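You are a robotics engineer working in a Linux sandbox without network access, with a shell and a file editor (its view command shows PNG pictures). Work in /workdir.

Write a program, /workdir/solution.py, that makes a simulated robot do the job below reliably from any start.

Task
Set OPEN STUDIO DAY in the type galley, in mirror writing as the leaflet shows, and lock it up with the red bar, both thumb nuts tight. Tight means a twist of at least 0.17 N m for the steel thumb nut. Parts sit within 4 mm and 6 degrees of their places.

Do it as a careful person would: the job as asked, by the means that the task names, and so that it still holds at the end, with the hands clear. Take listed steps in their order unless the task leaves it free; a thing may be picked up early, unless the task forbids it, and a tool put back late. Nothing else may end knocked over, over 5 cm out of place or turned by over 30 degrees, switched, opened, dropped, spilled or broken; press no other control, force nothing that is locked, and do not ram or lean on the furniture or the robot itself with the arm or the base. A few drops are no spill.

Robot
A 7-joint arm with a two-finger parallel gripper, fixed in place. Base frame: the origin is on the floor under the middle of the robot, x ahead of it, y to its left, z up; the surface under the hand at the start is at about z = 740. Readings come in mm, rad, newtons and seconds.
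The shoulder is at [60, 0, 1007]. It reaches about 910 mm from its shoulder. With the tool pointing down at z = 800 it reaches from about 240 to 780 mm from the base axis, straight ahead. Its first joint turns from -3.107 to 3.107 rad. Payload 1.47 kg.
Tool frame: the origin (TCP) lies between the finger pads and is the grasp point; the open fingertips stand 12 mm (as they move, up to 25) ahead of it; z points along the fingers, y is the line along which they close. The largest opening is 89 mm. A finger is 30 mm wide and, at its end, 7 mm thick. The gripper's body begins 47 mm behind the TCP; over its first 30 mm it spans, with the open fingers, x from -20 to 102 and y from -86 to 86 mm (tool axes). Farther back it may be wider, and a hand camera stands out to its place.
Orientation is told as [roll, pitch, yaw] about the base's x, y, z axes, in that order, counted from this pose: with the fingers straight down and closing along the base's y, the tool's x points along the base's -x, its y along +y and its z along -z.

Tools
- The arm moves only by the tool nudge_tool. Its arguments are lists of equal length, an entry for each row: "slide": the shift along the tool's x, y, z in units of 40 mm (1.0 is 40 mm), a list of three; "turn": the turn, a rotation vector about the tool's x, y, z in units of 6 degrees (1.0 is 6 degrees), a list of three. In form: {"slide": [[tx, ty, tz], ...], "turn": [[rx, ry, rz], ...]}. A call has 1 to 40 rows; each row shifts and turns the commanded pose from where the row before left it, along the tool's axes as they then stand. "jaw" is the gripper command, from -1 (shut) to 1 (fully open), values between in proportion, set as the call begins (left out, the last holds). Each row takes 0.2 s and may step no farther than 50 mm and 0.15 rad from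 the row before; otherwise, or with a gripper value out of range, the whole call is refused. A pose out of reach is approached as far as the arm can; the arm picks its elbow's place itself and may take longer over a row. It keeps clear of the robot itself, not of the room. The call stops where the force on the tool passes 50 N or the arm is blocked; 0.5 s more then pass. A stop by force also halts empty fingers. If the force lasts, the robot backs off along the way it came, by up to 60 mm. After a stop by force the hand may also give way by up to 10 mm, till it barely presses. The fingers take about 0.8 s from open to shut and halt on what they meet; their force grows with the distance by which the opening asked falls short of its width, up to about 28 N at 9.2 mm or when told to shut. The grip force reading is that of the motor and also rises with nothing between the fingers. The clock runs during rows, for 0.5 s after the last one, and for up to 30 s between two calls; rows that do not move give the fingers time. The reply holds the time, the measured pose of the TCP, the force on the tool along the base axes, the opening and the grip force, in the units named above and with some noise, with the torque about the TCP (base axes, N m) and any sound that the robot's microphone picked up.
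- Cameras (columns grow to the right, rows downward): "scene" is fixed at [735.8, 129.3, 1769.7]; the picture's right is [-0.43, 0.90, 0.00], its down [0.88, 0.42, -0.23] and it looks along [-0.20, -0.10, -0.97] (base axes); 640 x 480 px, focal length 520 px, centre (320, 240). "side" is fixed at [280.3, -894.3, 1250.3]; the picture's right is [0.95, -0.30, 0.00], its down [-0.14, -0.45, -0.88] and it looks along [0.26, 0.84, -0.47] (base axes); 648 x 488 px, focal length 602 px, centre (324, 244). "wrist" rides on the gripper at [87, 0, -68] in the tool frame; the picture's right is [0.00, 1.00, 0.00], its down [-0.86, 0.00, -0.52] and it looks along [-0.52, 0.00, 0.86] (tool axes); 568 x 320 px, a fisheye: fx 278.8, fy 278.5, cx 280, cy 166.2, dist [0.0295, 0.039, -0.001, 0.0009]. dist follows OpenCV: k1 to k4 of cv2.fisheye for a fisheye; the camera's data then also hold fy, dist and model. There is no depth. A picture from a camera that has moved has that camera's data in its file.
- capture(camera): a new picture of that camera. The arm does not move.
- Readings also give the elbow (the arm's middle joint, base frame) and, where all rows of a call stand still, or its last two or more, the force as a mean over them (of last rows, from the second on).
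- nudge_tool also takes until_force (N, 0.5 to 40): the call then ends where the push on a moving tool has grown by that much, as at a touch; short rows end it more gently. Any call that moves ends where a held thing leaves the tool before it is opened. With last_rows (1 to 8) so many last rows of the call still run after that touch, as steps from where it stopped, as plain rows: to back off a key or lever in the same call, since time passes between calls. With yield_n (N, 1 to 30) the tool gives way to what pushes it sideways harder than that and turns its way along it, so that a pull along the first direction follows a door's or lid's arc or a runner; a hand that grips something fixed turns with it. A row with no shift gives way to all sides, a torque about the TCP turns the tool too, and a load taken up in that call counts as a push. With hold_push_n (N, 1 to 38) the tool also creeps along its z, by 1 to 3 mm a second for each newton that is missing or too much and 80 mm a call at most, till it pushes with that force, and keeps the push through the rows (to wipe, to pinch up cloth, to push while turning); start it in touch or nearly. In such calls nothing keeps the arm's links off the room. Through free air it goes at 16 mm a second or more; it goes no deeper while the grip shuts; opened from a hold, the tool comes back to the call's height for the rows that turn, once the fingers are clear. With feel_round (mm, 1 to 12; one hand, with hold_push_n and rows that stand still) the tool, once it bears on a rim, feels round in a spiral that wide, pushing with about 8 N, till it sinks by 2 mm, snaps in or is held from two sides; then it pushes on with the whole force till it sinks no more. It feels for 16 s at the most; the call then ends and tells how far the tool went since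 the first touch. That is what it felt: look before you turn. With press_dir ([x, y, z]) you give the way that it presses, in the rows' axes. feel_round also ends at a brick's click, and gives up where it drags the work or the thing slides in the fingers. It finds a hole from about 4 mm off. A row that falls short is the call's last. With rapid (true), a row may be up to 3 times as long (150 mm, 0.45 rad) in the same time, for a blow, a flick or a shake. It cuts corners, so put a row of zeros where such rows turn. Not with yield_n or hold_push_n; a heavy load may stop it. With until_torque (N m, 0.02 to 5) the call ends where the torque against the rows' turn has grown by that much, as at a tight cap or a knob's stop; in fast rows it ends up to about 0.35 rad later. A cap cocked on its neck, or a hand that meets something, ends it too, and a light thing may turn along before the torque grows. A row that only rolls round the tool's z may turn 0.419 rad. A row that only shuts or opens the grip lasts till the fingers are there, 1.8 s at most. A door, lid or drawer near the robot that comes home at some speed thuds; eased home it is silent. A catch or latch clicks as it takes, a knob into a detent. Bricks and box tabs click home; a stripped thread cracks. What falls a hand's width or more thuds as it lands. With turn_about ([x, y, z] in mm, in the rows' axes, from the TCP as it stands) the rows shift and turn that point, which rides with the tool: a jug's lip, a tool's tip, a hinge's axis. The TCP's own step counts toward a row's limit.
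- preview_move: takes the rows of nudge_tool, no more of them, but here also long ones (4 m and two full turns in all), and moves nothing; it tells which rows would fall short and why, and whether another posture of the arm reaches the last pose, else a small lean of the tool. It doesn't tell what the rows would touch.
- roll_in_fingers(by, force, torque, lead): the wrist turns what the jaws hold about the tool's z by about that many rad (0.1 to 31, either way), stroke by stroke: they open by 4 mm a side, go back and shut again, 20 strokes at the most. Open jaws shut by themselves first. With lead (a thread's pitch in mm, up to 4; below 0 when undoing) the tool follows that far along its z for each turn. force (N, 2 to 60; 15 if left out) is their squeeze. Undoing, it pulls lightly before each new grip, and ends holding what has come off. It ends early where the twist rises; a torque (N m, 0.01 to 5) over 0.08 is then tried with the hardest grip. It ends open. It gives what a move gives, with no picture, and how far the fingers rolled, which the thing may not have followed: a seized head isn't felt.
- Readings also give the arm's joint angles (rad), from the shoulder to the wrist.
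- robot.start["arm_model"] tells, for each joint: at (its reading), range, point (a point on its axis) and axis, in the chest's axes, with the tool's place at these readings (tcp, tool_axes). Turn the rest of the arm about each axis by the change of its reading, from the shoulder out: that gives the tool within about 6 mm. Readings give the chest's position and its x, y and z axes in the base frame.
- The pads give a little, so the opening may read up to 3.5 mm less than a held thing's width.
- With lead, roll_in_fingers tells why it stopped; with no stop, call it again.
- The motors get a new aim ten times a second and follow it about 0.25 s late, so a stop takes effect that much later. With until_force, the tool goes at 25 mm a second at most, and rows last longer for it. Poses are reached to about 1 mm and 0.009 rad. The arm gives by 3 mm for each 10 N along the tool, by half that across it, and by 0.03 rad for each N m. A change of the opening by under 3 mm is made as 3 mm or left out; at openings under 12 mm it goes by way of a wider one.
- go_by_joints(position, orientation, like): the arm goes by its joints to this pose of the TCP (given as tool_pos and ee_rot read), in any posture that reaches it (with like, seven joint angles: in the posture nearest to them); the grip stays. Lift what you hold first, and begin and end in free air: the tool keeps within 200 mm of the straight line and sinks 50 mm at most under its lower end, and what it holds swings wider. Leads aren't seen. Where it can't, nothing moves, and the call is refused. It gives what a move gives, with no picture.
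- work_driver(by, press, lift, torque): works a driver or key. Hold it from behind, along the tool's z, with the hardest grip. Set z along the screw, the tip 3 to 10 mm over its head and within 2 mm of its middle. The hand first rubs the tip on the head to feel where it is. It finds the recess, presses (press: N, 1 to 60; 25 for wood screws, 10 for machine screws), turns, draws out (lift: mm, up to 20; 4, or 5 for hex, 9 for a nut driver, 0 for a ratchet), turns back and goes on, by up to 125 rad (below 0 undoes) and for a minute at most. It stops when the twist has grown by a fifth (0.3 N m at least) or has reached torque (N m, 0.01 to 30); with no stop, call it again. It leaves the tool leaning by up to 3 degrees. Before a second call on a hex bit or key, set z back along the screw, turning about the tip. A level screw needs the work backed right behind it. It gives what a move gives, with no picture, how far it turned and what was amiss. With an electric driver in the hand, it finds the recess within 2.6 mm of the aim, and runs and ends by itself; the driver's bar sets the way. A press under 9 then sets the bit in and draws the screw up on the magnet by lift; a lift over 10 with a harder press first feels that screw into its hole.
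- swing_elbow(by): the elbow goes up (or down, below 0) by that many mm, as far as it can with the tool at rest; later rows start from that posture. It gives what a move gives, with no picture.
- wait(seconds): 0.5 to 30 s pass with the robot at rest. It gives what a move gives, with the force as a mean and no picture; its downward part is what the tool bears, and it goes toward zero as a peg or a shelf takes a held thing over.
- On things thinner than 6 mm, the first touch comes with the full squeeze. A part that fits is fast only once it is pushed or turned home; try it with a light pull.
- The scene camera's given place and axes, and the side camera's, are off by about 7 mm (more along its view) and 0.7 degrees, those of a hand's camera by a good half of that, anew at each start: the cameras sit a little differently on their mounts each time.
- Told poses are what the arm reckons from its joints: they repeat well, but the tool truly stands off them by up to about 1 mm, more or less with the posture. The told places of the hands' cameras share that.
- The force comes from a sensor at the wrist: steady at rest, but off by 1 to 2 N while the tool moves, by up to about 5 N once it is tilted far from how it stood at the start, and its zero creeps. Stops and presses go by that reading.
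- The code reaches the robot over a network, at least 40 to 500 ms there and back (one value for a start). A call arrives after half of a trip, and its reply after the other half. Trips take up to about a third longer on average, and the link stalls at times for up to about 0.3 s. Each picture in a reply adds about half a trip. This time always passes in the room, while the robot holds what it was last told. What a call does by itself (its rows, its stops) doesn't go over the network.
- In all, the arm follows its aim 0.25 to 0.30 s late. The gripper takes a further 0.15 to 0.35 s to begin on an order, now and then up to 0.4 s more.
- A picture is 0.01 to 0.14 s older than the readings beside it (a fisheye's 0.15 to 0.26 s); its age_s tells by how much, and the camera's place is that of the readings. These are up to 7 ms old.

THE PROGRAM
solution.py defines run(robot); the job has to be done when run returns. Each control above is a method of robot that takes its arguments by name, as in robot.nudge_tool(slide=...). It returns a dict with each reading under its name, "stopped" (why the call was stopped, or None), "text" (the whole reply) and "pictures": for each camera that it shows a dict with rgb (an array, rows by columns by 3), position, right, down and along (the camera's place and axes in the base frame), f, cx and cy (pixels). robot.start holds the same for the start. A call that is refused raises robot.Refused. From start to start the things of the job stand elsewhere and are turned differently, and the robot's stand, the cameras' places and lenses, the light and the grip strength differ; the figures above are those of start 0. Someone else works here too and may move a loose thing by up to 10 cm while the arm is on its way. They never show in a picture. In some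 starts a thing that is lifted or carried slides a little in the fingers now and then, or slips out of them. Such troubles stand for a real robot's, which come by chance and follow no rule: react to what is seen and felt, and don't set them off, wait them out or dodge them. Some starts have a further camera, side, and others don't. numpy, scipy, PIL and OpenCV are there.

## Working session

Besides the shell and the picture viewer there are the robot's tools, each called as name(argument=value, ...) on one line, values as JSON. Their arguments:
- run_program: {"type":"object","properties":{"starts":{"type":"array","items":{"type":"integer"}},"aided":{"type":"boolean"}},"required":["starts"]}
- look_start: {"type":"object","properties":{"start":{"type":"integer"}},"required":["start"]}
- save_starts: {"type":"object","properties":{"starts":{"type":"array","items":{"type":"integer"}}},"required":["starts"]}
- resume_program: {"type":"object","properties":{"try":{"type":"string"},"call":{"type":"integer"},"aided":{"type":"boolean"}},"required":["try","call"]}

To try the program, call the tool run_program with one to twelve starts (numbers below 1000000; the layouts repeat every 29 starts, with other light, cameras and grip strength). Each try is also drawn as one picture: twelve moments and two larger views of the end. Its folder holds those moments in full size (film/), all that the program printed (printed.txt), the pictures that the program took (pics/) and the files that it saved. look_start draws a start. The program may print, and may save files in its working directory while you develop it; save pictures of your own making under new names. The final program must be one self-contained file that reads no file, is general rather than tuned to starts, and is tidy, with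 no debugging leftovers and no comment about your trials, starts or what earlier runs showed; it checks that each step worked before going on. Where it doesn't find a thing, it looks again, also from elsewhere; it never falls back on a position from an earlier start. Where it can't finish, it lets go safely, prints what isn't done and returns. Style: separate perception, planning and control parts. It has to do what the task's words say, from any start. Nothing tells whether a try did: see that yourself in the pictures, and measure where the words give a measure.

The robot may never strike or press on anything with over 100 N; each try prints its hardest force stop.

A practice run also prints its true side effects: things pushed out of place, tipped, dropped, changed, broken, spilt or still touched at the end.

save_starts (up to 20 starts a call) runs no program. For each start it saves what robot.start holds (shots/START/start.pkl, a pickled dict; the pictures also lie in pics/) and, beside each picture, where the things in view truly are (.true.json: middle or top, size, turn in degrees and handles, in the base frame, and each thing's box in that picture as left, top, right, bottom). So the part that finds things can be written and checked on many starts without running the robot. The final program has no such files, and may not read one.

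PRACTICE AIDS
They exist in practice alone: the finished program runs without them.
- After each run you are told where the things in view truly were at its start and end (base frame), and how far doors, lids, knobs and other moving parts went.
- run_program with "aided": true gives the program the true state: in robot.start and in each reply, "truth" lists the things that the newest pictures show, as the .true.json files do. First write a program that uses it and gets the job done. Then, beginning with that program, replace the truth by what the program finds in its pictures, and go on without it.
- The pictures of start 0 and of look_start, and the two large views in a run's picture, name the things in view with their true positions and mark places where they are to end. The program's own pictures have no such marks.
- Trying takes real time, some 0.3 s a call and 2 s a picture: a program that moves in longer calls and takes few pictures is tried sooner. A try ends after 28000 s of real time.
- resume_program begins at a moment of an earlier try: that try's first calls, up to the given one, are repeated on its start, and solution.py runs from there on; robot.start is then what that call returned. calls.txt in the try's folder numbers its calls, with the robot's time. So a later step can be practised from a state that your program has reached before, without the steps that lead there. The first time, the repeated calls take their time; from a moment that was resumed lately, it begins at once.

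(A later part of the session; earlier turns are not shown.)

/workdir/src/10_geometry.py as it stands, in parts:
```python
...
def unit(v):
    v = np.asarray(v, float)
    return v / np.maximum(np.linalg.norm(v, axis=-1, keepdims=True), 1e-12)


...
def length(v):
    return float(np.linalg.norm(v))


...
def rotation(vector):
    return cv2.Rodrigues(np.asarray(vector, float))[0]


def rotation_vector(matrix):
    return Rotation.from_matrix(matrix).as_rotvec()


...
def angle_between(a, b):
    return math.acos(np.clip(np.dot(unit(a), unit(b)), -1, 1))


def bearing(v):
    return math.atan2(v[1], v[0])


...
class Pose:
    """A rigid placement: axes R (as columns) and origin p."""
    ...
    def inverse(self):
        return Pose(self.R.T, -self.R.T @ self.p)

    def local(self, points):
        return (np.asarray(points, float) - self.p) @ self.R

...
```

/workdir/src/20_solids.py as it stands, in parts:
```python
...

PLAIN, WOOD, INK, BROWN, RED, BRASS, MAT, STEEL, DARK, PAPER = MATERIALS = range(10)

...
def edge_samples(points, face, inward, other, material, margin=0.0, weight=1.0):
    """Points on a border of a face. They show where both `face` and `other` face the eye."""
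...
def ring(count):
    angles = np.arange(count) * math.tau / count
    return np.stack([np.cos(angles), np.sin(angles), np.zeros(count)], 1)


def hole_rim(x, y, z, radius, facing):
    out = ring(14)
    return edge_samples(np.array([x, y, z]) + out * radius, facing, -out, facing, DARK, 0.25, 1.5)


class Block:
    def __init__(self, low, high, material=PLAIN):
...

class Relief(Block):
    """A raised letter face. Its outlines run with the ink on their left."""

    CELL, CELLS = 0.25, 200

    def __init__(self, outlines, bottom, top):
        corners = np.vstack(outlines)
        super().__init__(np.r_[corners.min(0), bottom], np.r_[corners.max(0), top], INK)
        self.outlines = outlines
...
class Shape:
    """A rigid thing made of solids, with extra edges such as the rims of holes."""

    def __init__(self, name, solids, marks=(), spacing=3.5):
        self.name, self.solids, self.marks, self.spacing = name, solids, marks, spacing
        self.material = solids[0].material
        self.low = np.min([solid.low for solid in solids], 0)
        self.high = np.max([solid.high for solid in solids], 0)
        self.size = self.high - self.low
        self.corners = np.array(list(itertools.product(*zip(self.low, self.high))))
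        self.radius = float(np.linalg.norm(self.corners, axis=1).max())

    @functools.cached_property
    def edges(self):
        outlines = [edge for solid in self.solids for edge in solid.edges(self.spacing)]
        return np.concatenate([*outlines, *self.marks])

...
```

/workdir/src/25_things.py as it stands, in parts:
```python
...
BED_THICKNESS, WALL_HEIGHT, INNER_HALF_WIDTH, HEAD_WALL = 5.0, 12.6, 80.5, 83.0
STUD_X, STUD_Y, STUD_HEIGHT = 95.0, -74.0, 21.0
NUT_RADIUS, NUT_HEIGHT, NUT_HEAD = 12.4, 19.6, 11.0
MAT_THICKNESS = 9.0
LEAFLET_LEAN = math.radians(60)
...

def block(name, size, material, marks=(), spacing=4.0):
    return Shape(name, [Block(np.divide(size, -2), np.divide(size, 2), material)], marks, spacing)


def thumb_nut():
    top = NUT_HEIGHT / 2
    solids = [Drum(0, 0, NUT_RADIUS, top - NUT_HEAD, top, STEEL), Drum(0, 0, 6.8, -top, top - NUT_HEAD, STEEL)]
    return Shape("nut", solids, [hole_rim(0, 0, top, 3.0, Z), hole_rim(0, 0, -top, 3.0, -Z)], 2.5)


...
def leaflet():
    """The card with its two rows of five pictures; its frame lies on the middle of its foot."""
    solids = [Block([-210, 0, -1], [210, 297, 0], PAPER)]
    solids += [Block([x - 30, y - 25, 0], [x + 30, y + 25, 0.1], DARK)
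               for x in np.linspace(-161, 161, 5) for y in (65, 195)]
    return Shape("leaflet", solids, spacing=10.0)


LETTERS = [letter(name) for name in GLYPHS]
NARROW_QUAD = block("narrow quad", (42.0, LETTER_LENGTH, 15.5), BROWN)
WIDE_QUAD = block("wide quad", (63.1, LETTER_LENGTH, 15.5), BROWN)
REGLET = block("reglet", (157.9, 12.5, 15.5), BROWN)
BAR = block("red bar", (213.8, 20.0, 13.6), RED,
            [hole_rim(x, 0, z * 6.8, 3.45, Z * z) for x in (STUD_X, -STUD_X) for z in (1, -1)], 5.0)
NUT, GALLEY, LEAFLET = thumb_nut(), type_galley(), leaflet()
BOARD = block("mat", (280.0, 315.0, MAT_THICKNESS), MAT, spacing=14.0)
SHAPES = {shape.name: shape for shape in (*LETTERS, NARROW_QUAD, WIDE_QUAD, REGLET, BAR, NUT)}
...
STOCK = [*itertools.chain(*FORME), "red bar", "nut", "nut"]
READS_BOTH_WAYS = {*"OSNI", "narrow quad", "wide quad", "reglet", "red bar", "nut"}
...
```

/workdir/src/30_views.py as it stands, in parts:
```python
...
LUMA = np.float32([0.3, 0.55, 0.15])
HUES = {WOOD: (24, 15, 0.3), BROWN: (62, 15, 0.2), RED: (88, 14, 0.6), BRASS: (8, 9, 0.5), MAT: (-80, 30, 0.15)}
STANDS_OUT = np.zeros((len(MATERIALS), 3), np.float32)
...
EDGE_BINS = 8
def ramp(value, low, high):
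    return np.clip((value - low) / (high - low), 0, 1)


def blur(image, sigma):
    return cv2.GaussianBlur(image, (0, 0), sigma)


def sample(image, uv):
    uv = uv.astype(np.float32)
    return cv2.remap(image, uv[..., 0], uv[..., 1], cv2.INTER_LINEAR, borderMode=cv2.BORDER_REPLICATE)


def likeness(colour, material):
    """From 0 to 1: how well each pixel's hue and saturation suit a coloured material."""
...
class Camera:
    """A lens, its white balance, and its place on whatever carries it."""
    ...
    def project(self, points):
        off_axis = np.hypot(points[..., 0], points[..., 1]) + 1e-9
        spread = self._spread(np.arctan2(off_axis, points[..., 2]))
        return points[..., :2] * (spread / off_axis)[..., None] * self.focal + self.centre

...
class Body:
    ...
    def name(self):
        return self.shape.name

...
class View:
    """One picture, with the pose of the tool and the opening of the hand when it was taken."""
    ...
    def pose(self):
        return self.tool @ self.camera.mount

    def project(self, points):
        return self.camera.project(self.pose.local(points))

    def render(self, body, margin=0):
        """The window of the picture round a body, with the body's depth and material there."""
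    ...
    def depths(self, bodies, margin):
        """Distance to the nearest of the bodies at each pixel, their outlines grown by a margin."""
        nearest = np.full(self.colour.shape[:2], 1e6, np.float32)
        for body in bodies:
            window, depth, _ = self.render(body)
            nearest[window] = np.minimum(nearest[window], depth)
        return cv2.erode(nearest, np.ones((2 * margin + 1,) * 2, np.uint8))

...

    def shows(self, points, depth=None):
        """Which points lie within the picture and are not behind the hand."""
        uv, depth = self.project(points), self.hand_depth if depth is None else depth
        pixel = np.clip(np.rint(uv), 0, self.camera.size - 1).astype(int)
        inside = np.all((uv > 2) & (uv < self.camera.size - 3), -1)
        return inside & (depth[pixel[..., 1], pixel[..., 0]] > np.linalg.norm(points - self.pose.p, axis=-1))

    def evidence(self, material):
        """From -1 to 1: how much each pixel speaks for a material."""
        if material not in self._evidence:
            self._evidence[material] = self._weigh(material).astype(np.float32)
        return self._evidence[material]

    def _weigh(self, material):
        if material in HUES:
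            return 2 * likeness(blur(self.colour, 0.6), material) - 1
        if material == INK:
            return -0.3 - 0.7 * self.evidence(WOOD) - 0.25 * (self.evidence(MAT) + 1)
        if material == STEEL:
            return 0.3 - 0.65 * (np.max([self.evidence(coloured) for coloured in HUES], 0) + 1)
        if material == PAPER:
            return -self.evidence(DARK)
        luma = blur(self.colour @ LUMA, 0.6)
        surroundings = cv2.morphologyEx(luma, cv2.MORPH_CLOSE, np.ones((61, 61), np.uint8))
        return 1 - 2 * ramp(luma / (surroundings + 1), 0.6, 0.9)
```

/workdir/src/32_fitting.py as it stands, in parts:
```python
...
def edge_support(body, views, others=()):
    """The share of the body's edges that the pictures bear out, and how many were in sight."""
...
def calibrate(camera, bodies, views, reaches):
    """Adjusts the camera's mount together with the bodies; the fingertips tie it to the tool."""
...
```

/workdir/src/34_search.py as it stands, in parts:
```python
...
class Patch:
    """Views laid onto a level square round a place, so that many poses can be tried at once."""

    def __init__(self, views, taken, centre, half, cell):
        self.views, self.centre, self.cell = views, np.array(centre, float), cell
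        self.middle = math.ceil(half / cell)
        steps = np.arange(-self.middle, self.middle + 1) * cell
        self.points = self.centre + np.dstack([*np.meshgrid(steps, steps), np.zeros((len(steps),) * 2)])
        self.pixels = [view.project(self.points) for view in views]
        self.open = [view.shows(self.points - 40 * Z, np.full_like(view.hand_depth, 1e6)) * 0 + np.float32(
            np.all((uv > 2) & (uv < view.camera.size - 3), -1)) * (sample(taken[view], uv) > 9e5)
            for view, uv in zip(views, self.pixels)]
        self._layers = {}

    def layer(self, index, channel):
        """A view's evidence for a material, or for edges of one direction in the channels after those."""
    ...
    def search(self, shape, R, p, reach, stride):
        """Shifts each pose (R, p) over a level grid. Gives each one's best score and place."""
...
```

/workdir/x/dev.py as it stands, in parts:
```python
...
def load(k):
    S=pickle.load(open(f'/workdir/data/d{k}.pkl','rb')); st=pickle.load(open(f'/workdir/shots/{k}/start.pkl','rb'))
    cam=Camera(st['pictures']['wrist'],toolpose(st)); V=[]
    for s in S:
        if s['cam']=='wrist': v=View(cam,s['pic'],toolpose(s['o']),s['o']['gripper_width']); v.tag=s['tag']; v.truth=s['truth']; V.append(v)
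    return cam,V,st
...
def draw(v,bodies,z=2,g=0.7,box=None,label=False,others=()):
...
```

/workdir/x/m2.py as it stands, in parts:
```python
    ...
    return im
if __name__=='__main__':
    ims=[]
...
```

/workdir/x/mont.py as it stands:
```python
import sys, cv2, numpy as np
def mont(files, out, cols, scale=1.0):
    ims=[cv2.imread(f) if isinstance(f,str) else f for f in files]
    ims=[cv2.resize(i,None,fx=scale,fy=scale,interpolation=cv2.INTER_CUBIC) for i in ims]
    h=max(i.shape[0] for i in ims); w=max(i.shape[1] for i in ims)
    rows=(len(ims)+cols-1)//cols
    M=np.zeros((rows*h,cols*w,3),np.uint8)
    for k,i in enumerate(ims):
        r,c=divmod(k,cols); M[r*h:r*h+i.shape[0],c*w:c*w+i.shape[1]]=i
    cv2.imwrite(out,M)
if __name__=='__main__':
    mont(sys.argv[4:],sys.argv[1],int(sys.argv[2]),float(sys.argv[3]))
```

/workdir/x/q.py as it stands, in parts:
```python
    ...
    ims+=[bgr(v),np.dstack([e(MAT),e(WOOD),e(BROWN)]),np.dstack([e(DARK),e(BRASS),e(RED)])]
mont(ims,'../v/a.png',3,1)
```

View /workdir/v/a.png

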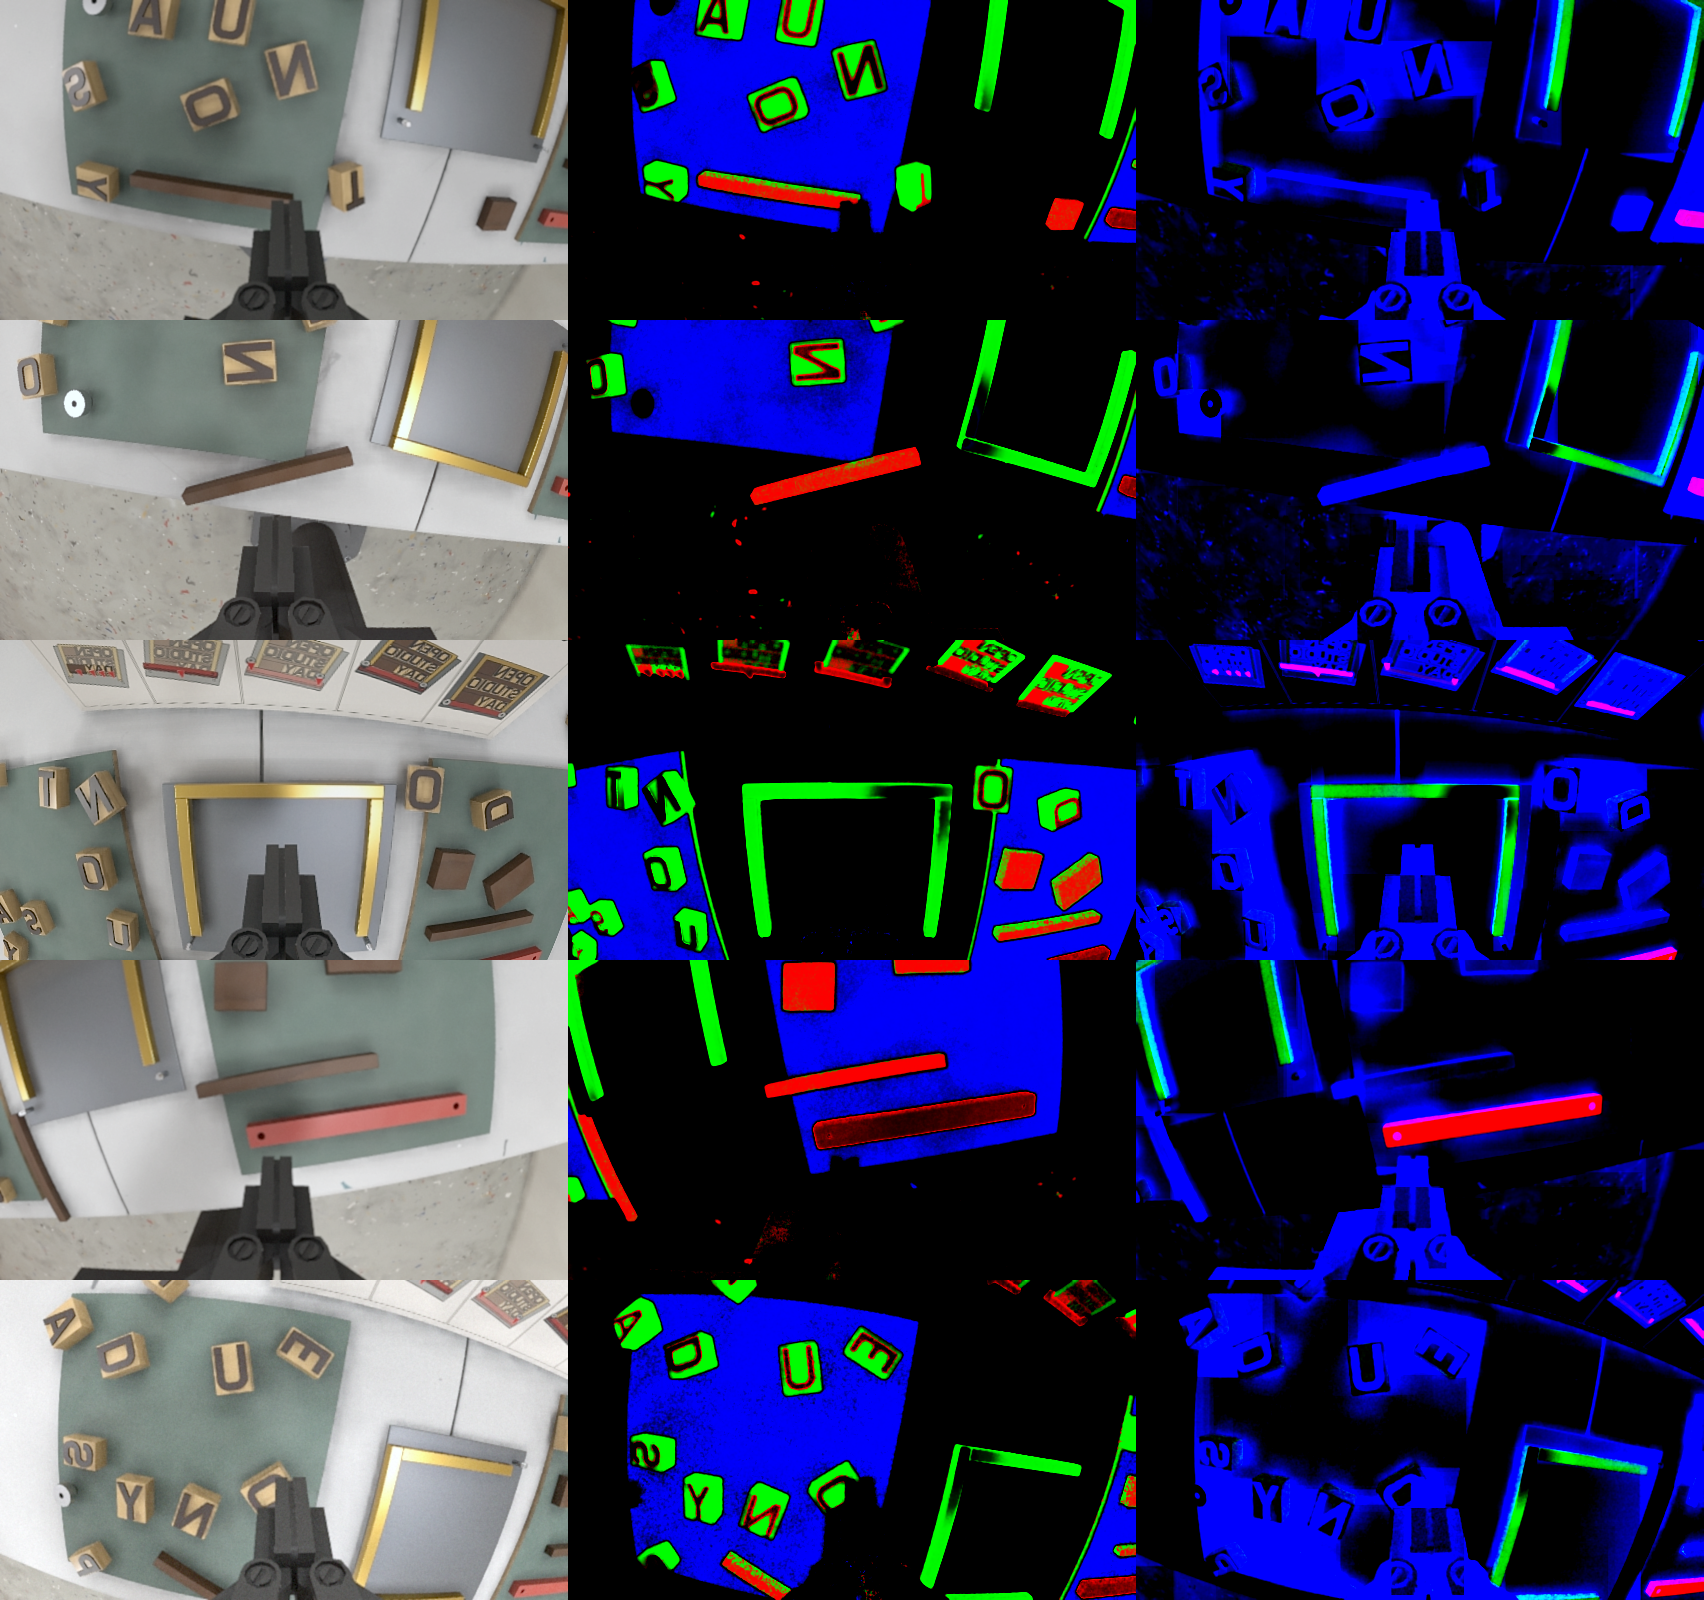

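```bash
cd /workdir && python - <<'E'
import re
def sub(f,a,b,cnt=1):
    s=open(f).read(); assert a in s,(f,a); open(f,'w').write(s.replace(a,b) if cnt==0 else s.replace(a,b,cnt))
f='src/20_solids.py'
sub(f,"PLAIN, WOOD, INK, BROWN, RED, BRASS, MAT, STEEL, DARK, PAPER = MATERIALS = range(10)","PLAIN, WOOD, INK, BROWN, RED, BRASS, MAT, STEEL, DARK, PAPER, PRINT = MATERIALS = range(11)")
sub(f,'''def hole_rim(x, y, z, radius, facing):
    out = ring(14)
    return edge_samples(np.array([x, y, z]) + out * radius, facing, -out, facing, DARK, 0.25, 1.5)


''','')
sub(f,'''class Relief(Block):''','''class Bore(Drum):
    """A hole right through a part, which shows as a dark disc at either end."""

    def __init__(self, x, radius, depth):
        super().__init__(x, 0, radius, -depth / 2 - 0.05, depth / 2 + 0.05, DARK)

    def edges(self, spacing):
        out = ring(14)
        return [edge_samples(self.centre + out * self.radius + z * Z, cap, -out, cap, DARK, 0.25, 1.5)
                for z, cap in ((self.low[2], -Z), (self.high[2], Z))]


class Relief(Block):''')
sub(f,'''"""A rigid thing made of solids, with extra edges such as the rims of holes."""

    def __init__(self, name, solids, marks=(), spacing=3.5):
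        self.name, self.solids, self.marks, self.spacing = name, solids, marks, spacing''','''"""A rigid thing made of solids; `spacing` is that of the marks by which it is recognised."""

    def __init__(self, name, solids, spacing=3.5):
        self.name, self.solids, self.spacing = name, solids, spacing''')
sub(f,'''        outlines = [edge for solid in self.solids for edge in solid.edges(self.spacing)]
        return np.concatenate([*outlines, *self.marks])''','''        return np.concatenate([edge for solid in self.solids for edge in solid.edges(self.spacing)])''')
f='src/25_things.py'
sub(f,'''def block(name, size, material, marks=(), spacing=4.0):
    return Shape(name, [Block(np.divide(size, -2), np.divide(size, 2), material)], marks, spacing)''','''def block(name, size, material, spacing=4.0, bores=()):
    return Shape(name, [Block(np.divide(size, -2), np.divide(size, 2), material), *bores], spacing)''')
sub(f,'''    return Shape("nut", solids, [hole_rim(0, 0, top, 3.0, Z), hole_rim(0, 0, -top, 3.0, -Z)], 2.5)''','''    return Shape("nut", [*solids, Bore(0, 3.0, NUT_HEIGHT)], 2.5)''')
sub(f,'''RED,
            [hole_rim(x, 0, z * 6.8, 3.45, Z * z) for x in (STUD_X, -STUD_X) for z in (1, -1)], 5.0)''','''RED, 5.0, [Bore(x, 3.45, 13.6) for x in (STUD_X, -STUD_X)])''')
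sub(f,"0.1], DARK)","0.1], PRINT)")
f='src/30_views.py'
sub(f,"BROWN: (62, 15, 0.2)","BROWN: (60, 15, 0.24)")
sub(f,"MAT: (-80, 30, 0.15)","MAT: (-80, 30, 0.12)")
s=open(f).read(); i=s.index('    def _weigh')
s=s[:i]+'''    def _weigh(self, material):
        colour = blur(self.colour, 0.6)
        if material in (WOOD, INK):
            wooden = likeness(colour, WOOD)
            yellow = np.maximum(colour[..., 0] - colour[..., 2], 0)
            nearby = cv2.dilate(yellow * (wooden > 0.5), np.ones((17, 17), np.uint8))
            share = yellow / (nearby + 3)
            if material == WOOD:
                return 2 * wooden * ramp(share, 0.2, 0.5) - 1
            return 1.6 * (1 - ramp(share, 0.3, 0.7)) * (1 - likeness(colour, MAT)) * (nearby > 8) - 1
        if material in HUES:
            return 2 * likeness(colour, material) - 1
        if material == STEEL:
            return 0.3 - 0.65 * (np.max([self.evidence(coloured) for coloured in HUES], 0) + 1)
        if material == PAPER:
            return -self.evidence(PRINT)
        luma, size = colour @ LUMA, 61 if material == PRINT else 19
        surroundings = cv2.morphologyEx(luma, cv2.MORPH_CLOSE, np.ones((size, size), np.uint8))
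        return 1 - 2 * ramp(luma / (surroundings + 1), 0.6, 0.9)


'''
open(f,'w').write(s)
sub(f,"def shows(self, points, depth=None):","def shows(self, points):")
sub(f,"uv, depth = self.project(points), self.hand_depth if depth is None else depth","uv, depth = self.project(points), self.hand_depth")
f='src/34_search.py'
sub(f,'''        self.open = [view.shows(self.points - 40 * Z, np.full_like(view.hand_depth, 1e6)) * 0 + np.float32(
            np.all((uv > 2) & (uv < view.camera.size - 3), -1)) * (sample(taken[view], uv) > 9e5)
            for view, uv in zip(views, self.pixels)]''','''        self.open = [np.all((uv > 2) & (uv < view.camera.size - 3), -1) * sample(unexplained[view], uv)
                     for view, uv in zip(views, self.pixels)]''')
sub(f,"def __init__(self, views, taken,","def __init__(self, views, unexplained,")
E
cat >> src/34_search.py <<'E'
def colour_support(body, views, unexplained):
    """The area, in square mm, over which the pictures bear out the body's colours, and that in all."""
    support = total = 0.0
    for view in views:
        window, _, materials = view.render(body)
        area = unexplained[view][window] * (length(body.pose.p - view.pose.p) / view.camera.focal[0]) ** 2
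        for material in set(np.unique(materials)) - {PLAIN}:
            support += np.sum((area * view.evidence(material)[window])[materials == material])
            total += np.sum(area[materials == material])
    return support, max(total, 1.0)


def unexplained_pixels(views, bodies):
    """For each view, 1 where it shows neither the hand nor one of the bodies."""
    return {view: np.float32(np.minimum(view.depths(bodies, 1), view.hand_depth) > 1e5) for view in views}


def best_views(views, place, count, radius=15):
    """The views that show a place well: near, steep, whole, and from different sides."""
    chosen, rim = [], np.vstack([place + ring(8) * radius, place])

    def worth(view):
        back = view.pose.p - place
        apart = min([angle_between(back, other.pose.p - place) for other in chosen], default=1)
        return view.shows(rim).mean() ** 2 * unit(back)[2] / length(back) * (0.5 + min(apart, 0.5))

    views = [view for view in views if view.shows(rim).mean() > 0.3]
    while views and len(chosen) < count:
        chosen.append(max(views, key=worth))
        views.remove(chosen[-1])
    return chosen


E
cat > src/36_bench.py <<'E'
# =============================================================================
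# Perception: the bench and what lies on it
# =============================================================================


def spins(count, span=math.tau):
    return [rotation(Z * span * i / count) for i in range(count)]


def lies(shape, odd):
    """Ways that a part may lie, as rotations: upright and flat, or else all the odd ones."""
    tilts = [rotation(axis * 0.42) for axis in ring(6)]
    if shape is NUT:
        leans = [0.4, 0.8, 1.2, 1.57, 1.9, 2.7] if odd else []
        return [spin @ rotation(X * lean) for lean in leans for spin in spins(16)] or [np.eye(3), rotation(X * math.pi)]
    span = math.pi if shape.name in READS_BOTH_WAYS else math.tau
    turns = spins(round(span * max(4, shape.radius / 5)), span)
    if not odd:
        return turns
    if shape.radius > 60:
        tilts = [rotation(Y * lean) @ rotation(X * roll) for lean in (-0.1, 0, 0.1) for roll in (-0.5, 0, 0.5, 1.57)]
        return [turn @ tilt for turn in turns for tilt in tilts]
    toppled = [rotation(axis * math.pi / 2) for axis in ring(4)] + [rotation(X * math.pi)]
    return [tilt @ turn for turn in turns for tilt in tilts] + [turn @ side for turn in turns for side in toppled]


def height_above_rest(shape, R):
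    """How high a shape's origin stands over its lowest point."""
    if shape is NUT:
        tilt = math.sqrt(max(0, 1 - R[2, 2] ** 2))
        return max(drum.radius * tilt - R[2, 2] * z for drum in shape.solids for z in (drum.low[2], drum.high[2]))
    return -(shape.corners @ R[2]).min()


@dataclass(eq=False)
class Reading:
    """One way to explain a spot in the pictures."""
    body: Body
    score: float
    quality: float


class Bench:
    """What is known of the table and the things on it."""

    def __init__(self, table):
        self.table = table
        self.mats, self.parts = [], []
        self.galley = self.leaflet = None

    @property
    def fixtures(self):
        return [body for body in (self.galley, self.leaflet) if body]

    def ground(self, points):
        """The height of the table, a mat or the galley's bed under each point."""
        heights = np.full(np.shape(points)[:-1], self.table)
        for body in [*self.mats, *([self.galley] if self.galley else [])]:
            inside = np.all(np.abs(body.pose.local(points))[..., :2] < body.shape.high[:2], -1)
            heights[inside] = self.table + (BED_THICKNESS if body is self.galley else MAT_THICKNESS)
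        return heights

    def read(self, shapes, place, reach, views, unexplained):
        """How well each of the shapes explains a spot, best first."""
        radius = max(shape.radius for shape in shapes)
        views = best_views(views, place, 4, min(radius, 40))
        patch = Patch(views, unexplained, place, reach + 1.7 * radius, 1.0 if radius < 25 else 1.5)
        levels = np.unique(self.ground(place + ring(8) * min(radius, 20)))
        readings = {}
        for odd in (False, True) if views else ():
            guesses = []
            for shape in shapes:
                R = np.repeat(lies(shape, odd), len(levels), 0)
                p = np.array([[*place[:2], level + height_above_rest(shape, axes)]
                              for axes, level in zip(R, itertools.cycle(levels))])
                scores, p = patch.search(shape, R, p, reach, 2 if reach < 30 else 3)
                best = np.argsort(-scores)[:3 if len(shapes) > 3 else 8]
                guesses += [(scores[i], Body(shape, Pose(R[i], p[i]))) for i in best]
            guesses.sort(key=lambda guess: -guess[0])
            for _, body in guesses[:8]:
                reading = self.judge(fit(body, views, FREE, (4, 3, 2, 2), self.parts), views, unexplained)
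                if body.name not in readings or reading.score > readings[body.name].score:
                    readings[body.name] = reading
            if max(readings.values(), key=lambda reading: reading.score).quality > 0.95:
                break
        return sorted(readings.values(), key=lambda reading: -reading.score)

    def judge(self, body, views, unexplained):
        colour, area = colour_support(body, views, unexplained)
        edges, count = edge_support(body, views, self.parts)
        reading = Reading(body, (colour + edges * area) / len(views), edges)
        reading.colour = colour / area
        return reading


E
cat > x/t1.py <<'E'
from dev import *
def find_large(shape,views,un,centre,reach,R,z,cell,stride):
    patch=Patch(views,un,[*centre[:2],z+(60 if shape is LEAFLET else 0)],reach+shape.radius*1.5,cell); R=np.array(R)
    sc,p=patch.search(shape,R,np.tile([*centre[:2],z],(len(R),1)),reach,stride); i=sc.argmax(); return Body(shape,Pose(R[i],p[i])),sc[i]
def setup(k):
    cam,V,st=load(k); S=pickle.load(open(f'/workdir/data/d{k}.pkl','rb')); sp=[s for s in S if s['cam']=='scene'][0]['pic']; sv=View(Camera(st['pictures']['scene'],Pose()),st['pictures']['scene'])
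    B=Bench(740.); t=time.time()
    un=unexplained_pixels([sv]+V,[])
    top=[v for v in V if v.tag=='top']; sur=[v for v in V if v.tag=='survey']
    g=V[0].truth[0]['centre']
    for _ in range(2):
        m,s=find_large(BOARD,top,un,g,480,spins(18,math.pi),744.5,8,2); 
        fit(m,top+sur,SLIDING,(24,12,8,5,3,2)); B.mats.append(m); un=unexplained_pixels([sv]+V,B.mats); print('mat',m.pose.p,round(math.degrees(bearing(m.pose.R[:,0])),1),round(s),np.array(edge_support(m,sur)))
    un=unexplained_pixels([sv]+V,[]); c=(B.mats[0].pose.p+B.mats[1].pose.p)/2
    B.galley,s=find_large(GALLEY,top,un,c,150,spins(72),745,3,2); fit(B.galley,top+sur,SLIDING,(10,6,4))
    m0=cam.mount; calibrate(cam,[B.galley],top+sur,(6,4,3,2,2)); d=m0.inverse()@cam.mount
    print('galley',B.galley.pose.p,g,math.degrees(bearing(B.galley.pose.R[:,0])),np.array(edge_support(B.galley,sur)),'mount',cam.mount.p,np.degrees(rotation_vector(d.R)))
    B.leaflet,s=find_large(LEAFLET,[sv]+top,un,c,330,[r@rotation(X*LEAFLET_LEAN) for r in spins(90)],740,5,2); print('leaflet',B.leaflet.pose.p,math.degrees(bearing(B.leaflet.pose.R[:,0])),s,time.time()-t)
    return cam,V,B,top,sur,sv
if __name__=='__main__':
    ims=[]
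    for k in map(int,sys.argv[1:]):
        cam,V,B,top,sur,sv=setup(k); ims.append(draw(top[0],B.mats+B.fixtures,z=1.5)); ims.append(draw(sur[7],B.mats+B.fixtures,z=1.5))
    mont(ims,'../v/a.png',2,1)
E
cd x; python t1.py 0 2 21
```

```text
mat [ 584.54 -377.6   744.5 ] 90.0 33672 [  0.62 349.5 ]
mat [571.15 192.72 744.5 ] 90.2 21980 [  0.64 344.  ]
galley [624.39 -92.88 746.92] [624.0, -93.0, 753.0] -87.24671839645792 [   0.72 2128.  ] mount [ 86.21  -2.05 -67.51] [ 0.09 -0.11 -0.06]
leaflet [ 847.84 -312.44  740.  ] 88.0 68687.49 3.8993208408355713
mat [715.13  40.75 744.5 ] 134.8 36507 [  0.43 352.  ]
mat [310.5  445.79 744.5 ] 134.6 30449 [  0.46 335.5 ]
galley [488.02 209.2  745.74] [488.0, 209.0, 753.0] 46.336287649954144 [   0.72 1923.  ] mount [ 84.37  -5.02 -66.71] [-0.21  0.53 -0.25]
leaflet [612.81 -86.73 740.  ] -48.000000000000036 66372.51 2.6591105461120605
mat [ 586.87 -274.71  744.5 ] 90.1 35097 [  0.51 361.5 ]
mat [593.92 307.39 744.5 ] 90.6 20713 [  0.41 321.  ]
galley [557.87  -6.51 746.7 ] [557.0, -7.0, 753.0] 87.31135898509655 [   0.77 2044.  ] mount [ 84.77   2.35 -67.37] [-0.27 -0.19  0.44]
leaflet [ 730.39 -273.66  740.  ] 88.0 66464.25 2.223198890686035
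```

View /workdir/v/a.png

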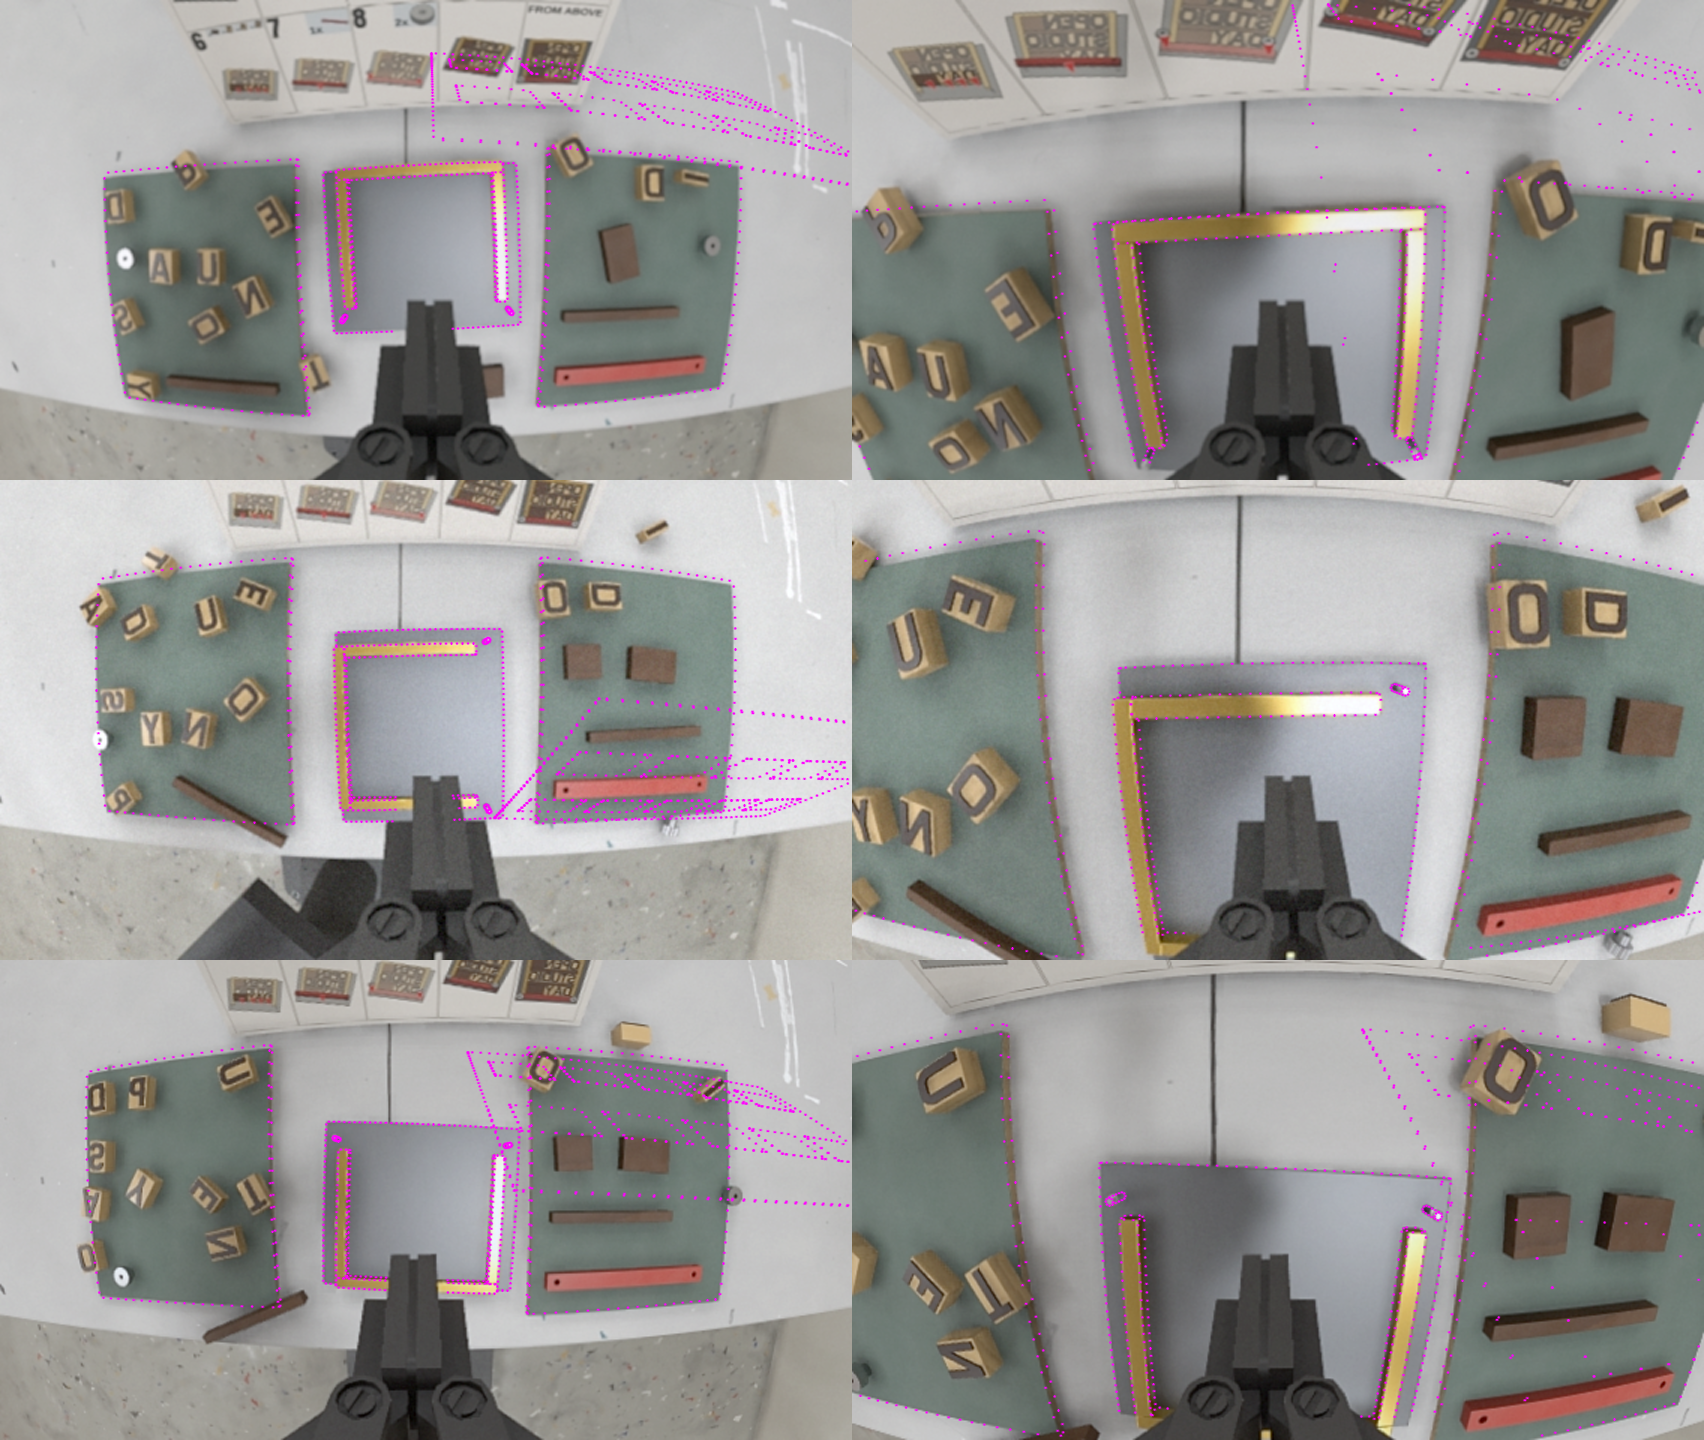

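```bash
cd /workdir && cat > x/ed.py <<'E'
def sub(f,a,b,cnt=1):
    f=f if '/' in f else '/workdir/src/'+f
    s=open(f).read(); assert a in s,(f,a); open(f,'w').write(s.replace(a,b) if cnt==0 else s.replace(a,b,cnt))
def between(f,a,b,new):
    f=f if '/' in f else '/workdir/src/'+f
    s=open(f).read(); i=s.index(a); j=s.index(b,i) if b else len(s); open(f,'w').write(s[:i]+new+s[j:])
E
cd x; python - <<'E'
from ed import *
sub('25_things.py','(280.0, 315.0,','(280.0, 304.0,')
between('30_views.py','        if material == PAPER:',None,'''        luma, size = colour @ LUMA, 19 if material == DARK else 61
        surroundings = cv2.morphologyEx(luma, cv2.MORPH_CLOSE, np.ones((size, size), np.uint8))
        dark = 1 - ramp(luma / (surroundings + 1), 0.6, 0.9)
        return {DARK: 2 * dark - 1, PRINT: dark, PAPER: -0.5 * dark}[material]


''')
sub('./t1.py',"B.leaflet,s=find_large(LEAFLET,[sv]+top,un,c,330,[r@rotation(X*LEAFLET_LEAN) for r in spins(90)],740,5,2);",
"""u=np.cross(unit(B.mats[0].pose.p-B.mats[1].pose.p),Z); u*=np.sign(u@c); lp=c+200*u
    for reach in (150,50,15): B.leaflet,s=find_large(LEAFLET,[sv]+top[:reach<100],un,lp,reach,[rotation(Z*(bearing(u)-math.pi/2+a))@rotation(X*LEAFLET_LEAN) for a in np.linspace(-.4,.4,33)],740,4,1); lp=B.leaflet.pose.p
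    if 1:""")
E
cat > t2.py <<'E'
from t1 import *
def spots(views,un,materials,centre,half,sigma,least,z):
    patch=Patch(views,un,[*centre[:2],z],half,3.0); tot=0;cnt=0
    for i in range(len(views)):
        if materials==STEEL:
            l=np.mean([np.maximum(patch.layer(i,len(MATERIALS)+b),0) for b in range(EDGE_BINS)],0)*8*(patch.layer(i,STEEL)>0)
        else: l=(patch.layer(i,materials)+patch.open[i])/2
        tot=tot+l; cnt=cnt+patch.open[i]
    m=blur(np.float32(tot/(cnt+0.3)),sigma/3)
    pk=(m>=cv2.dilate(m,np.ones((7,7),'uint8')))&(m>least)
    o=np.argsort(-m[pk]); return patch.points[pk][o],m[pk][o],m
def findall(B,views,c,verbose=True):
    for mat,shapes,sigma,least,reach in ((RED,[BAR],20,.12,100),(BROWN,[NARROW_QUAD,WIDE_QUAD,REGLET],9,.3,75),(WOOD,LETTERS,8,.2,11),(STEEL,[NUT],7,.12,14)):
        tried=[]
        for rnd in range(3):
            un=unexplained_pixels(views,B.parts+B.fixtures); pts,val,m=spots(views,un,mat,c,600,sigma,least,760); new=0
            for p,vv in zip(pts[:25],val):
                if any(length(p-q)<8 for q in tried) or any((np.abs(b.pose.local(p))<b.shape.high+4).all() for b in B.parts): continue
                tried.append(p); t=time.time(); r=B.read(shapes,p,reach,views,un)
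                if not r: continue
                b=r[0].body; ok=r[0].quality>0.45 and r[0].colour>(0.2 if mat!=STEEL else -1)
                tr=[t_ for t_ in views[-1].truth if length(np.array(t_['centre'][:2])-b.pose.p[:2])<12]
                if verbose: print('+' if ok else '-',p[:2].round(0),round(float(vv),2),b.pose.p.round(1),'yaw',round(math.degrees(bearing(b.pose.R[:,0]))),'tilt',round(math.degrees(angle_between(b.pose.R[:,2],Z))),[(x.body.name[:3],round(x.score),round(float(x.quality),2),round(float(x.colour),2)) for x in r[:2]],[(t_['name'][-6:-5],t_['yaw'],t_['tilt']) for t_ in tr],round(time.time()-t,1))
                if ok: B.parts.append(b); new+=1; un=unexplained_pixels(views,B.parts+B.fixtures)
            if not new or sum(b.shape in shapes for b in B.parts)>=sum(SHAPES[n] in shapes for n in STOCK): break
if __name__=='__main__':
    ims=[]
    for k in map(int,sys.argv[1:]):
        cam,V,B,top,sur,sv=setup(k); findall(B,top+sur,(B.mats[0].pose.p+B.mats[1].pose.p)/2); print(sorted(b.name[:3] for b in B.parts))
        ims.append(draw(top[0],B.parts+B.fixtures,z=3,label=True))
    mont(ims,'../v/a.png',1,1)
E
time python t2.py 21
```

```text
mat [ 583.23 -274.72  744.5 ] 90.1 37364 [  0.5 363. ]
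mat [590.45 307.27 744.5 ] 90.6 22920 [  0.48 323.5 ]
galley [557.87  -6.51 746.7 ] [557.0, -7.0, 753.0] 87.31155996777814 [   0.77 2044.  ] mount [ 84.77   2.35 -67.37] [-0.27 -0.19  0.44]
leaflet [758.82   5.79 740.  ] -89.27851791039238 17116.508 1.4140567779541016
+ [ 473. -305.] 0.43 [ 471.2 -259.8  756.8] yaw 90 tilt 3 [('red', 7005, 0.83, 0.8)] [] 2.1
+ [ 620. -272.] 0.89 [ 619.3 -274.5  757.9] yaw 87 tilt 0 [('wid', 4488, 0.86, 0.7), ('nar', 2728, 0.51, 0.82)] [] 1.4
+ [ 620. -182.] 0.89 [ 546.3 -234.6  758.1] yaw 90 tilt 0 [('reg', 3131, 0.86, 0.42), ('nar', 3038, 0.88, 0.68)] [('r', -90.0, 0)] 1.4
+ [446. 151.] 0.56 [423.1 199.3 754.4] yaw 115 tilt 9 [('reg', 4111, 0.87, 0.72)] [('r', 115.0, 10)] 2.6
+ [ 764. -263.] 0.82 [ 766.4 -263.3  755.7] yaw -71 tilt 90 [('U', 1936, 0.58, 0.69), ('S', 1835, 0.5, 0.78)] [('d', -1.0, 90)] 0.8
+ [581. 181.] 0.76 [575.8 180.1 761.9] yaw 118 tilt 0 [('T', 2383, 0.78, 0.71), ('E', 2085, 0.79, 0.54)] [('t', 119.0, 0)] 1.1
+ [590. 328.] 0.71 [585.6 338.1 762. ] yaw 55 tilt 1 [('Y', 1914, 0.8, 0.66), ('D', 1579, 0.77, 0.45)] [] 0.7
+ [500. 430.] 0.67 [496.1 438.4 762.2] yaw 100 tilt 0 [('O', 2680, 0.76, 0.65), ('D', 2383, 0.66, 0.65)] [('o', 100.0, 0)] 1.2
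+ [524. 211.] 0.65 [518.6 222.8 761.5] yaw 12 tilt 1 [('N', 2477, 0.72, 0.62), ('U', 1308, 0.43, 0.36)] [('n', -168.0, 0)] 0.8
+ [719. 193.] 0.64 [716.5 203.2 761.8] yaw -162 tilt 0 [('U', 2214, 0.73, 0.64), ('D', 1737, 0.55, 0.49)] [('u', -162.0, 0)] 0.8
+ [575. 412.] 0.64 [567.9 423.2 761.4] yaw 77 tilt 0 [('A', 2647, 0.77, 0.59), ('Y', 1853, 0.54, 0.48)] [('a', 77.0, 0)] 0.6
+ [707. 400.] 0.63 [705.4 408.1 762. ] yaw -86 tilt 3 [('D', 2327, 0.71, 0.62), ('O', 2057, 0.55, 0.58)] [('d', -85.0, 0)] 0.6
+ [ 713. -149.] 0.62 [ 713.2 -145.1  761.9] yaw 63 tilt 1 [('O', 2422, 0.73, 0.62), ('D', 2048, 0.61, 0.59)] [('o', 62.0, 0)] 1.2
+ [626. 400.] 0.61 [628.9 407.6 761.7] yaw 86 tilt 1 [('S', 2071, 0.76, 0.52), ('D', 1554, 0.56, 0.35)] [('s', -95.0, 0)] 0.6
+ [695. 343.] 0.57 [705.7 340.  761.7] yaw -92 tilt 2 [('P', 2108, 0.74, 0.64), ('U', 1464, 0.51, 0.4)] [('p', -92.0, 0)] 0.6
+ [572. 235.] 0.56 [576.3 243.  762. ] yaw -42 tilt 1 [('E', 2114, 0.75, 0.68), ('P', 1543, 0.56, 0.41)] [('e', -42.0, 0)] 0.8
+ [ 701. -365.] 0.48 [ 705.7 -371.9  760.3] yaw 35 tilt 0 [('I', 1138, 0.75, 0.54), ('E', 466, 0.34, 0.03)] [('i', -145.0, 0)] 0.6
+ [ 575. -422.] 0.86 [ 571.8 -409.4  760. ] yaw 120 tilt 3 [('nut', 518, 0.76, 0.07)] [] 0.5
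- [389. -29.] 0.76 [378.2 -36.5 755.3] yaw 91 tilt 115 [('nut', 289, 0.32, 0.3)] [] 0.4
- [392.  22.] 0.76 [401.1  24.8 752. ] yaw -180 tilt 85 [('nut', 340, 0.26, 0.29)] [] 0.4
- [659.  22.] 0.75 [667.1  36.2 749.4] yaw -4 tilt 84 [('nut', 295, 0.25, 0.28)] [] 0.7
- [392. -71.] 0.75 [386.8 -56.6 753. ] yaw -91 tilt 65 [('nut', 284, 0.31, 0.3)] [] 0.4
- [392. -92.] 0.74 [378.2 -76.  754.6] yaw 96 tilt 115 [('nut', 287, 0.31, 0.3)] [] 0.4
- [392.  49.] 0.74 [378.5  41.8 756.3] yaw 86 tilt 114 [('nut', 314, 0.37, 0.29)] [] 0.4
- [ 389. -326.] 0.74 [ 376.3 -328.9  752.1] yaw -134 tilt 20 [('nut', 334, 0.25, 0.26)] [] 0.4
- [ 392. -500.] 0.74 [ 377.6 -487.3  753.4] yaw 91 tilt 112 [('nut', 325, 0.28, 0.28)] [] 0.4
- [ 392. -218.] 0.72 [ 386.3 -228.9  751. ] yaw -89 tilt 66 [('nut', 283, 0.37, 0.27)] [] 0.4
- [ 404. -434.] 0.72 [ 402.7 -448.3  753.9] yaw 1 tilt 85 [('nut', 347, 0.25, 0.29)] [] 0.4
- [470. 130.] 0.71 [469.5 141.6 753.3] yaw 70 tilt 63 [('nut', 221, 0.14, 0.26)] [] 0.4
- [ 737. -524.] 0.71 [ 743.3 -542.5  747.3] yaw 37 tilt 27 [('nut', 406, 0.39, 0.3)] [] 0.3
- [245. -53.] 0.71 [240.9 -40.6 752.3] yaw -92 tilt 41 [('nut', 305, 0.32, 0.29)] [] 0.1
- [251.  -5.] 0.71 [261.9  -0.9 749.2] yaw 0 tilt 4 [('nut', 308, 0.22, 0.26)] [] 0.2
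- [389. 343.] 0.71 [377.5 339.7 754.3] yaw 87 tilt 115 [('nut', 308, 0.36, 0.3)] [] 0.4
- [ 389. -140.] 0.7 [ 375.  -143.   752.8] yaw 82 tilt 25 [('nut', 319, 0.24, 0.26)] [] 0.4
- [251. 100.] 0.7 [241.9 100.5 752.3] yaw -94 tilt 44 [('nut', 328, 0.4, 0.3)] [] 0.2
- [254.  55.] 0.7 [258.9  68.7 756.4] yaw 87 tilt 169 [('nut', 280, 0.2, 0.28)] [] 0.2
- [ 389. -173.] 0.69 [ 379.1 -163.8  756.8] yaw 85 tilt 115 [('nut', 260, 0.32, 0.29)] [] 0.4
- [392. 388.] 0.68 [401.5 401.8 753.6] yaw 135 tilt 28 [('nut', 254, 0.1, 0.27)] [] 0.4
+ [872. 160.] 0.67 [875.9 145.1 753.7] yaw -34 tilt 72 [('nut', 579, 0.61, 0.3)] [] 0.1
- [ 389. -293.] 0.66 [ 380.1 -277.1  758.4] yaw 89 tilt 115 [('nut', 291, 0.36, 0.29)] [] 0.5
- [ 740. -284.] 0.66 [ 745.4 -299.   755.9] yaw -91 tilt 101 [('nut', 300, 0.28, 0.3)] [] 0.6
- [ 713. -575.] 0.66 [ 723.8 -589.3  750.5] yaw -111 tilt 102 [('nut', 387, 0.33, 0.28)] [] 0.2
['A', 'D', 'E', 'I', 'N', 'O', 'O', 'P', 'S', 'T', 'U', 'U', 'Y', 'nut', 'nut', 'red', 'reg', 'reg', 'wid']
real	0m34.833s
user	0m40.118s
sys	0m0.433s
```

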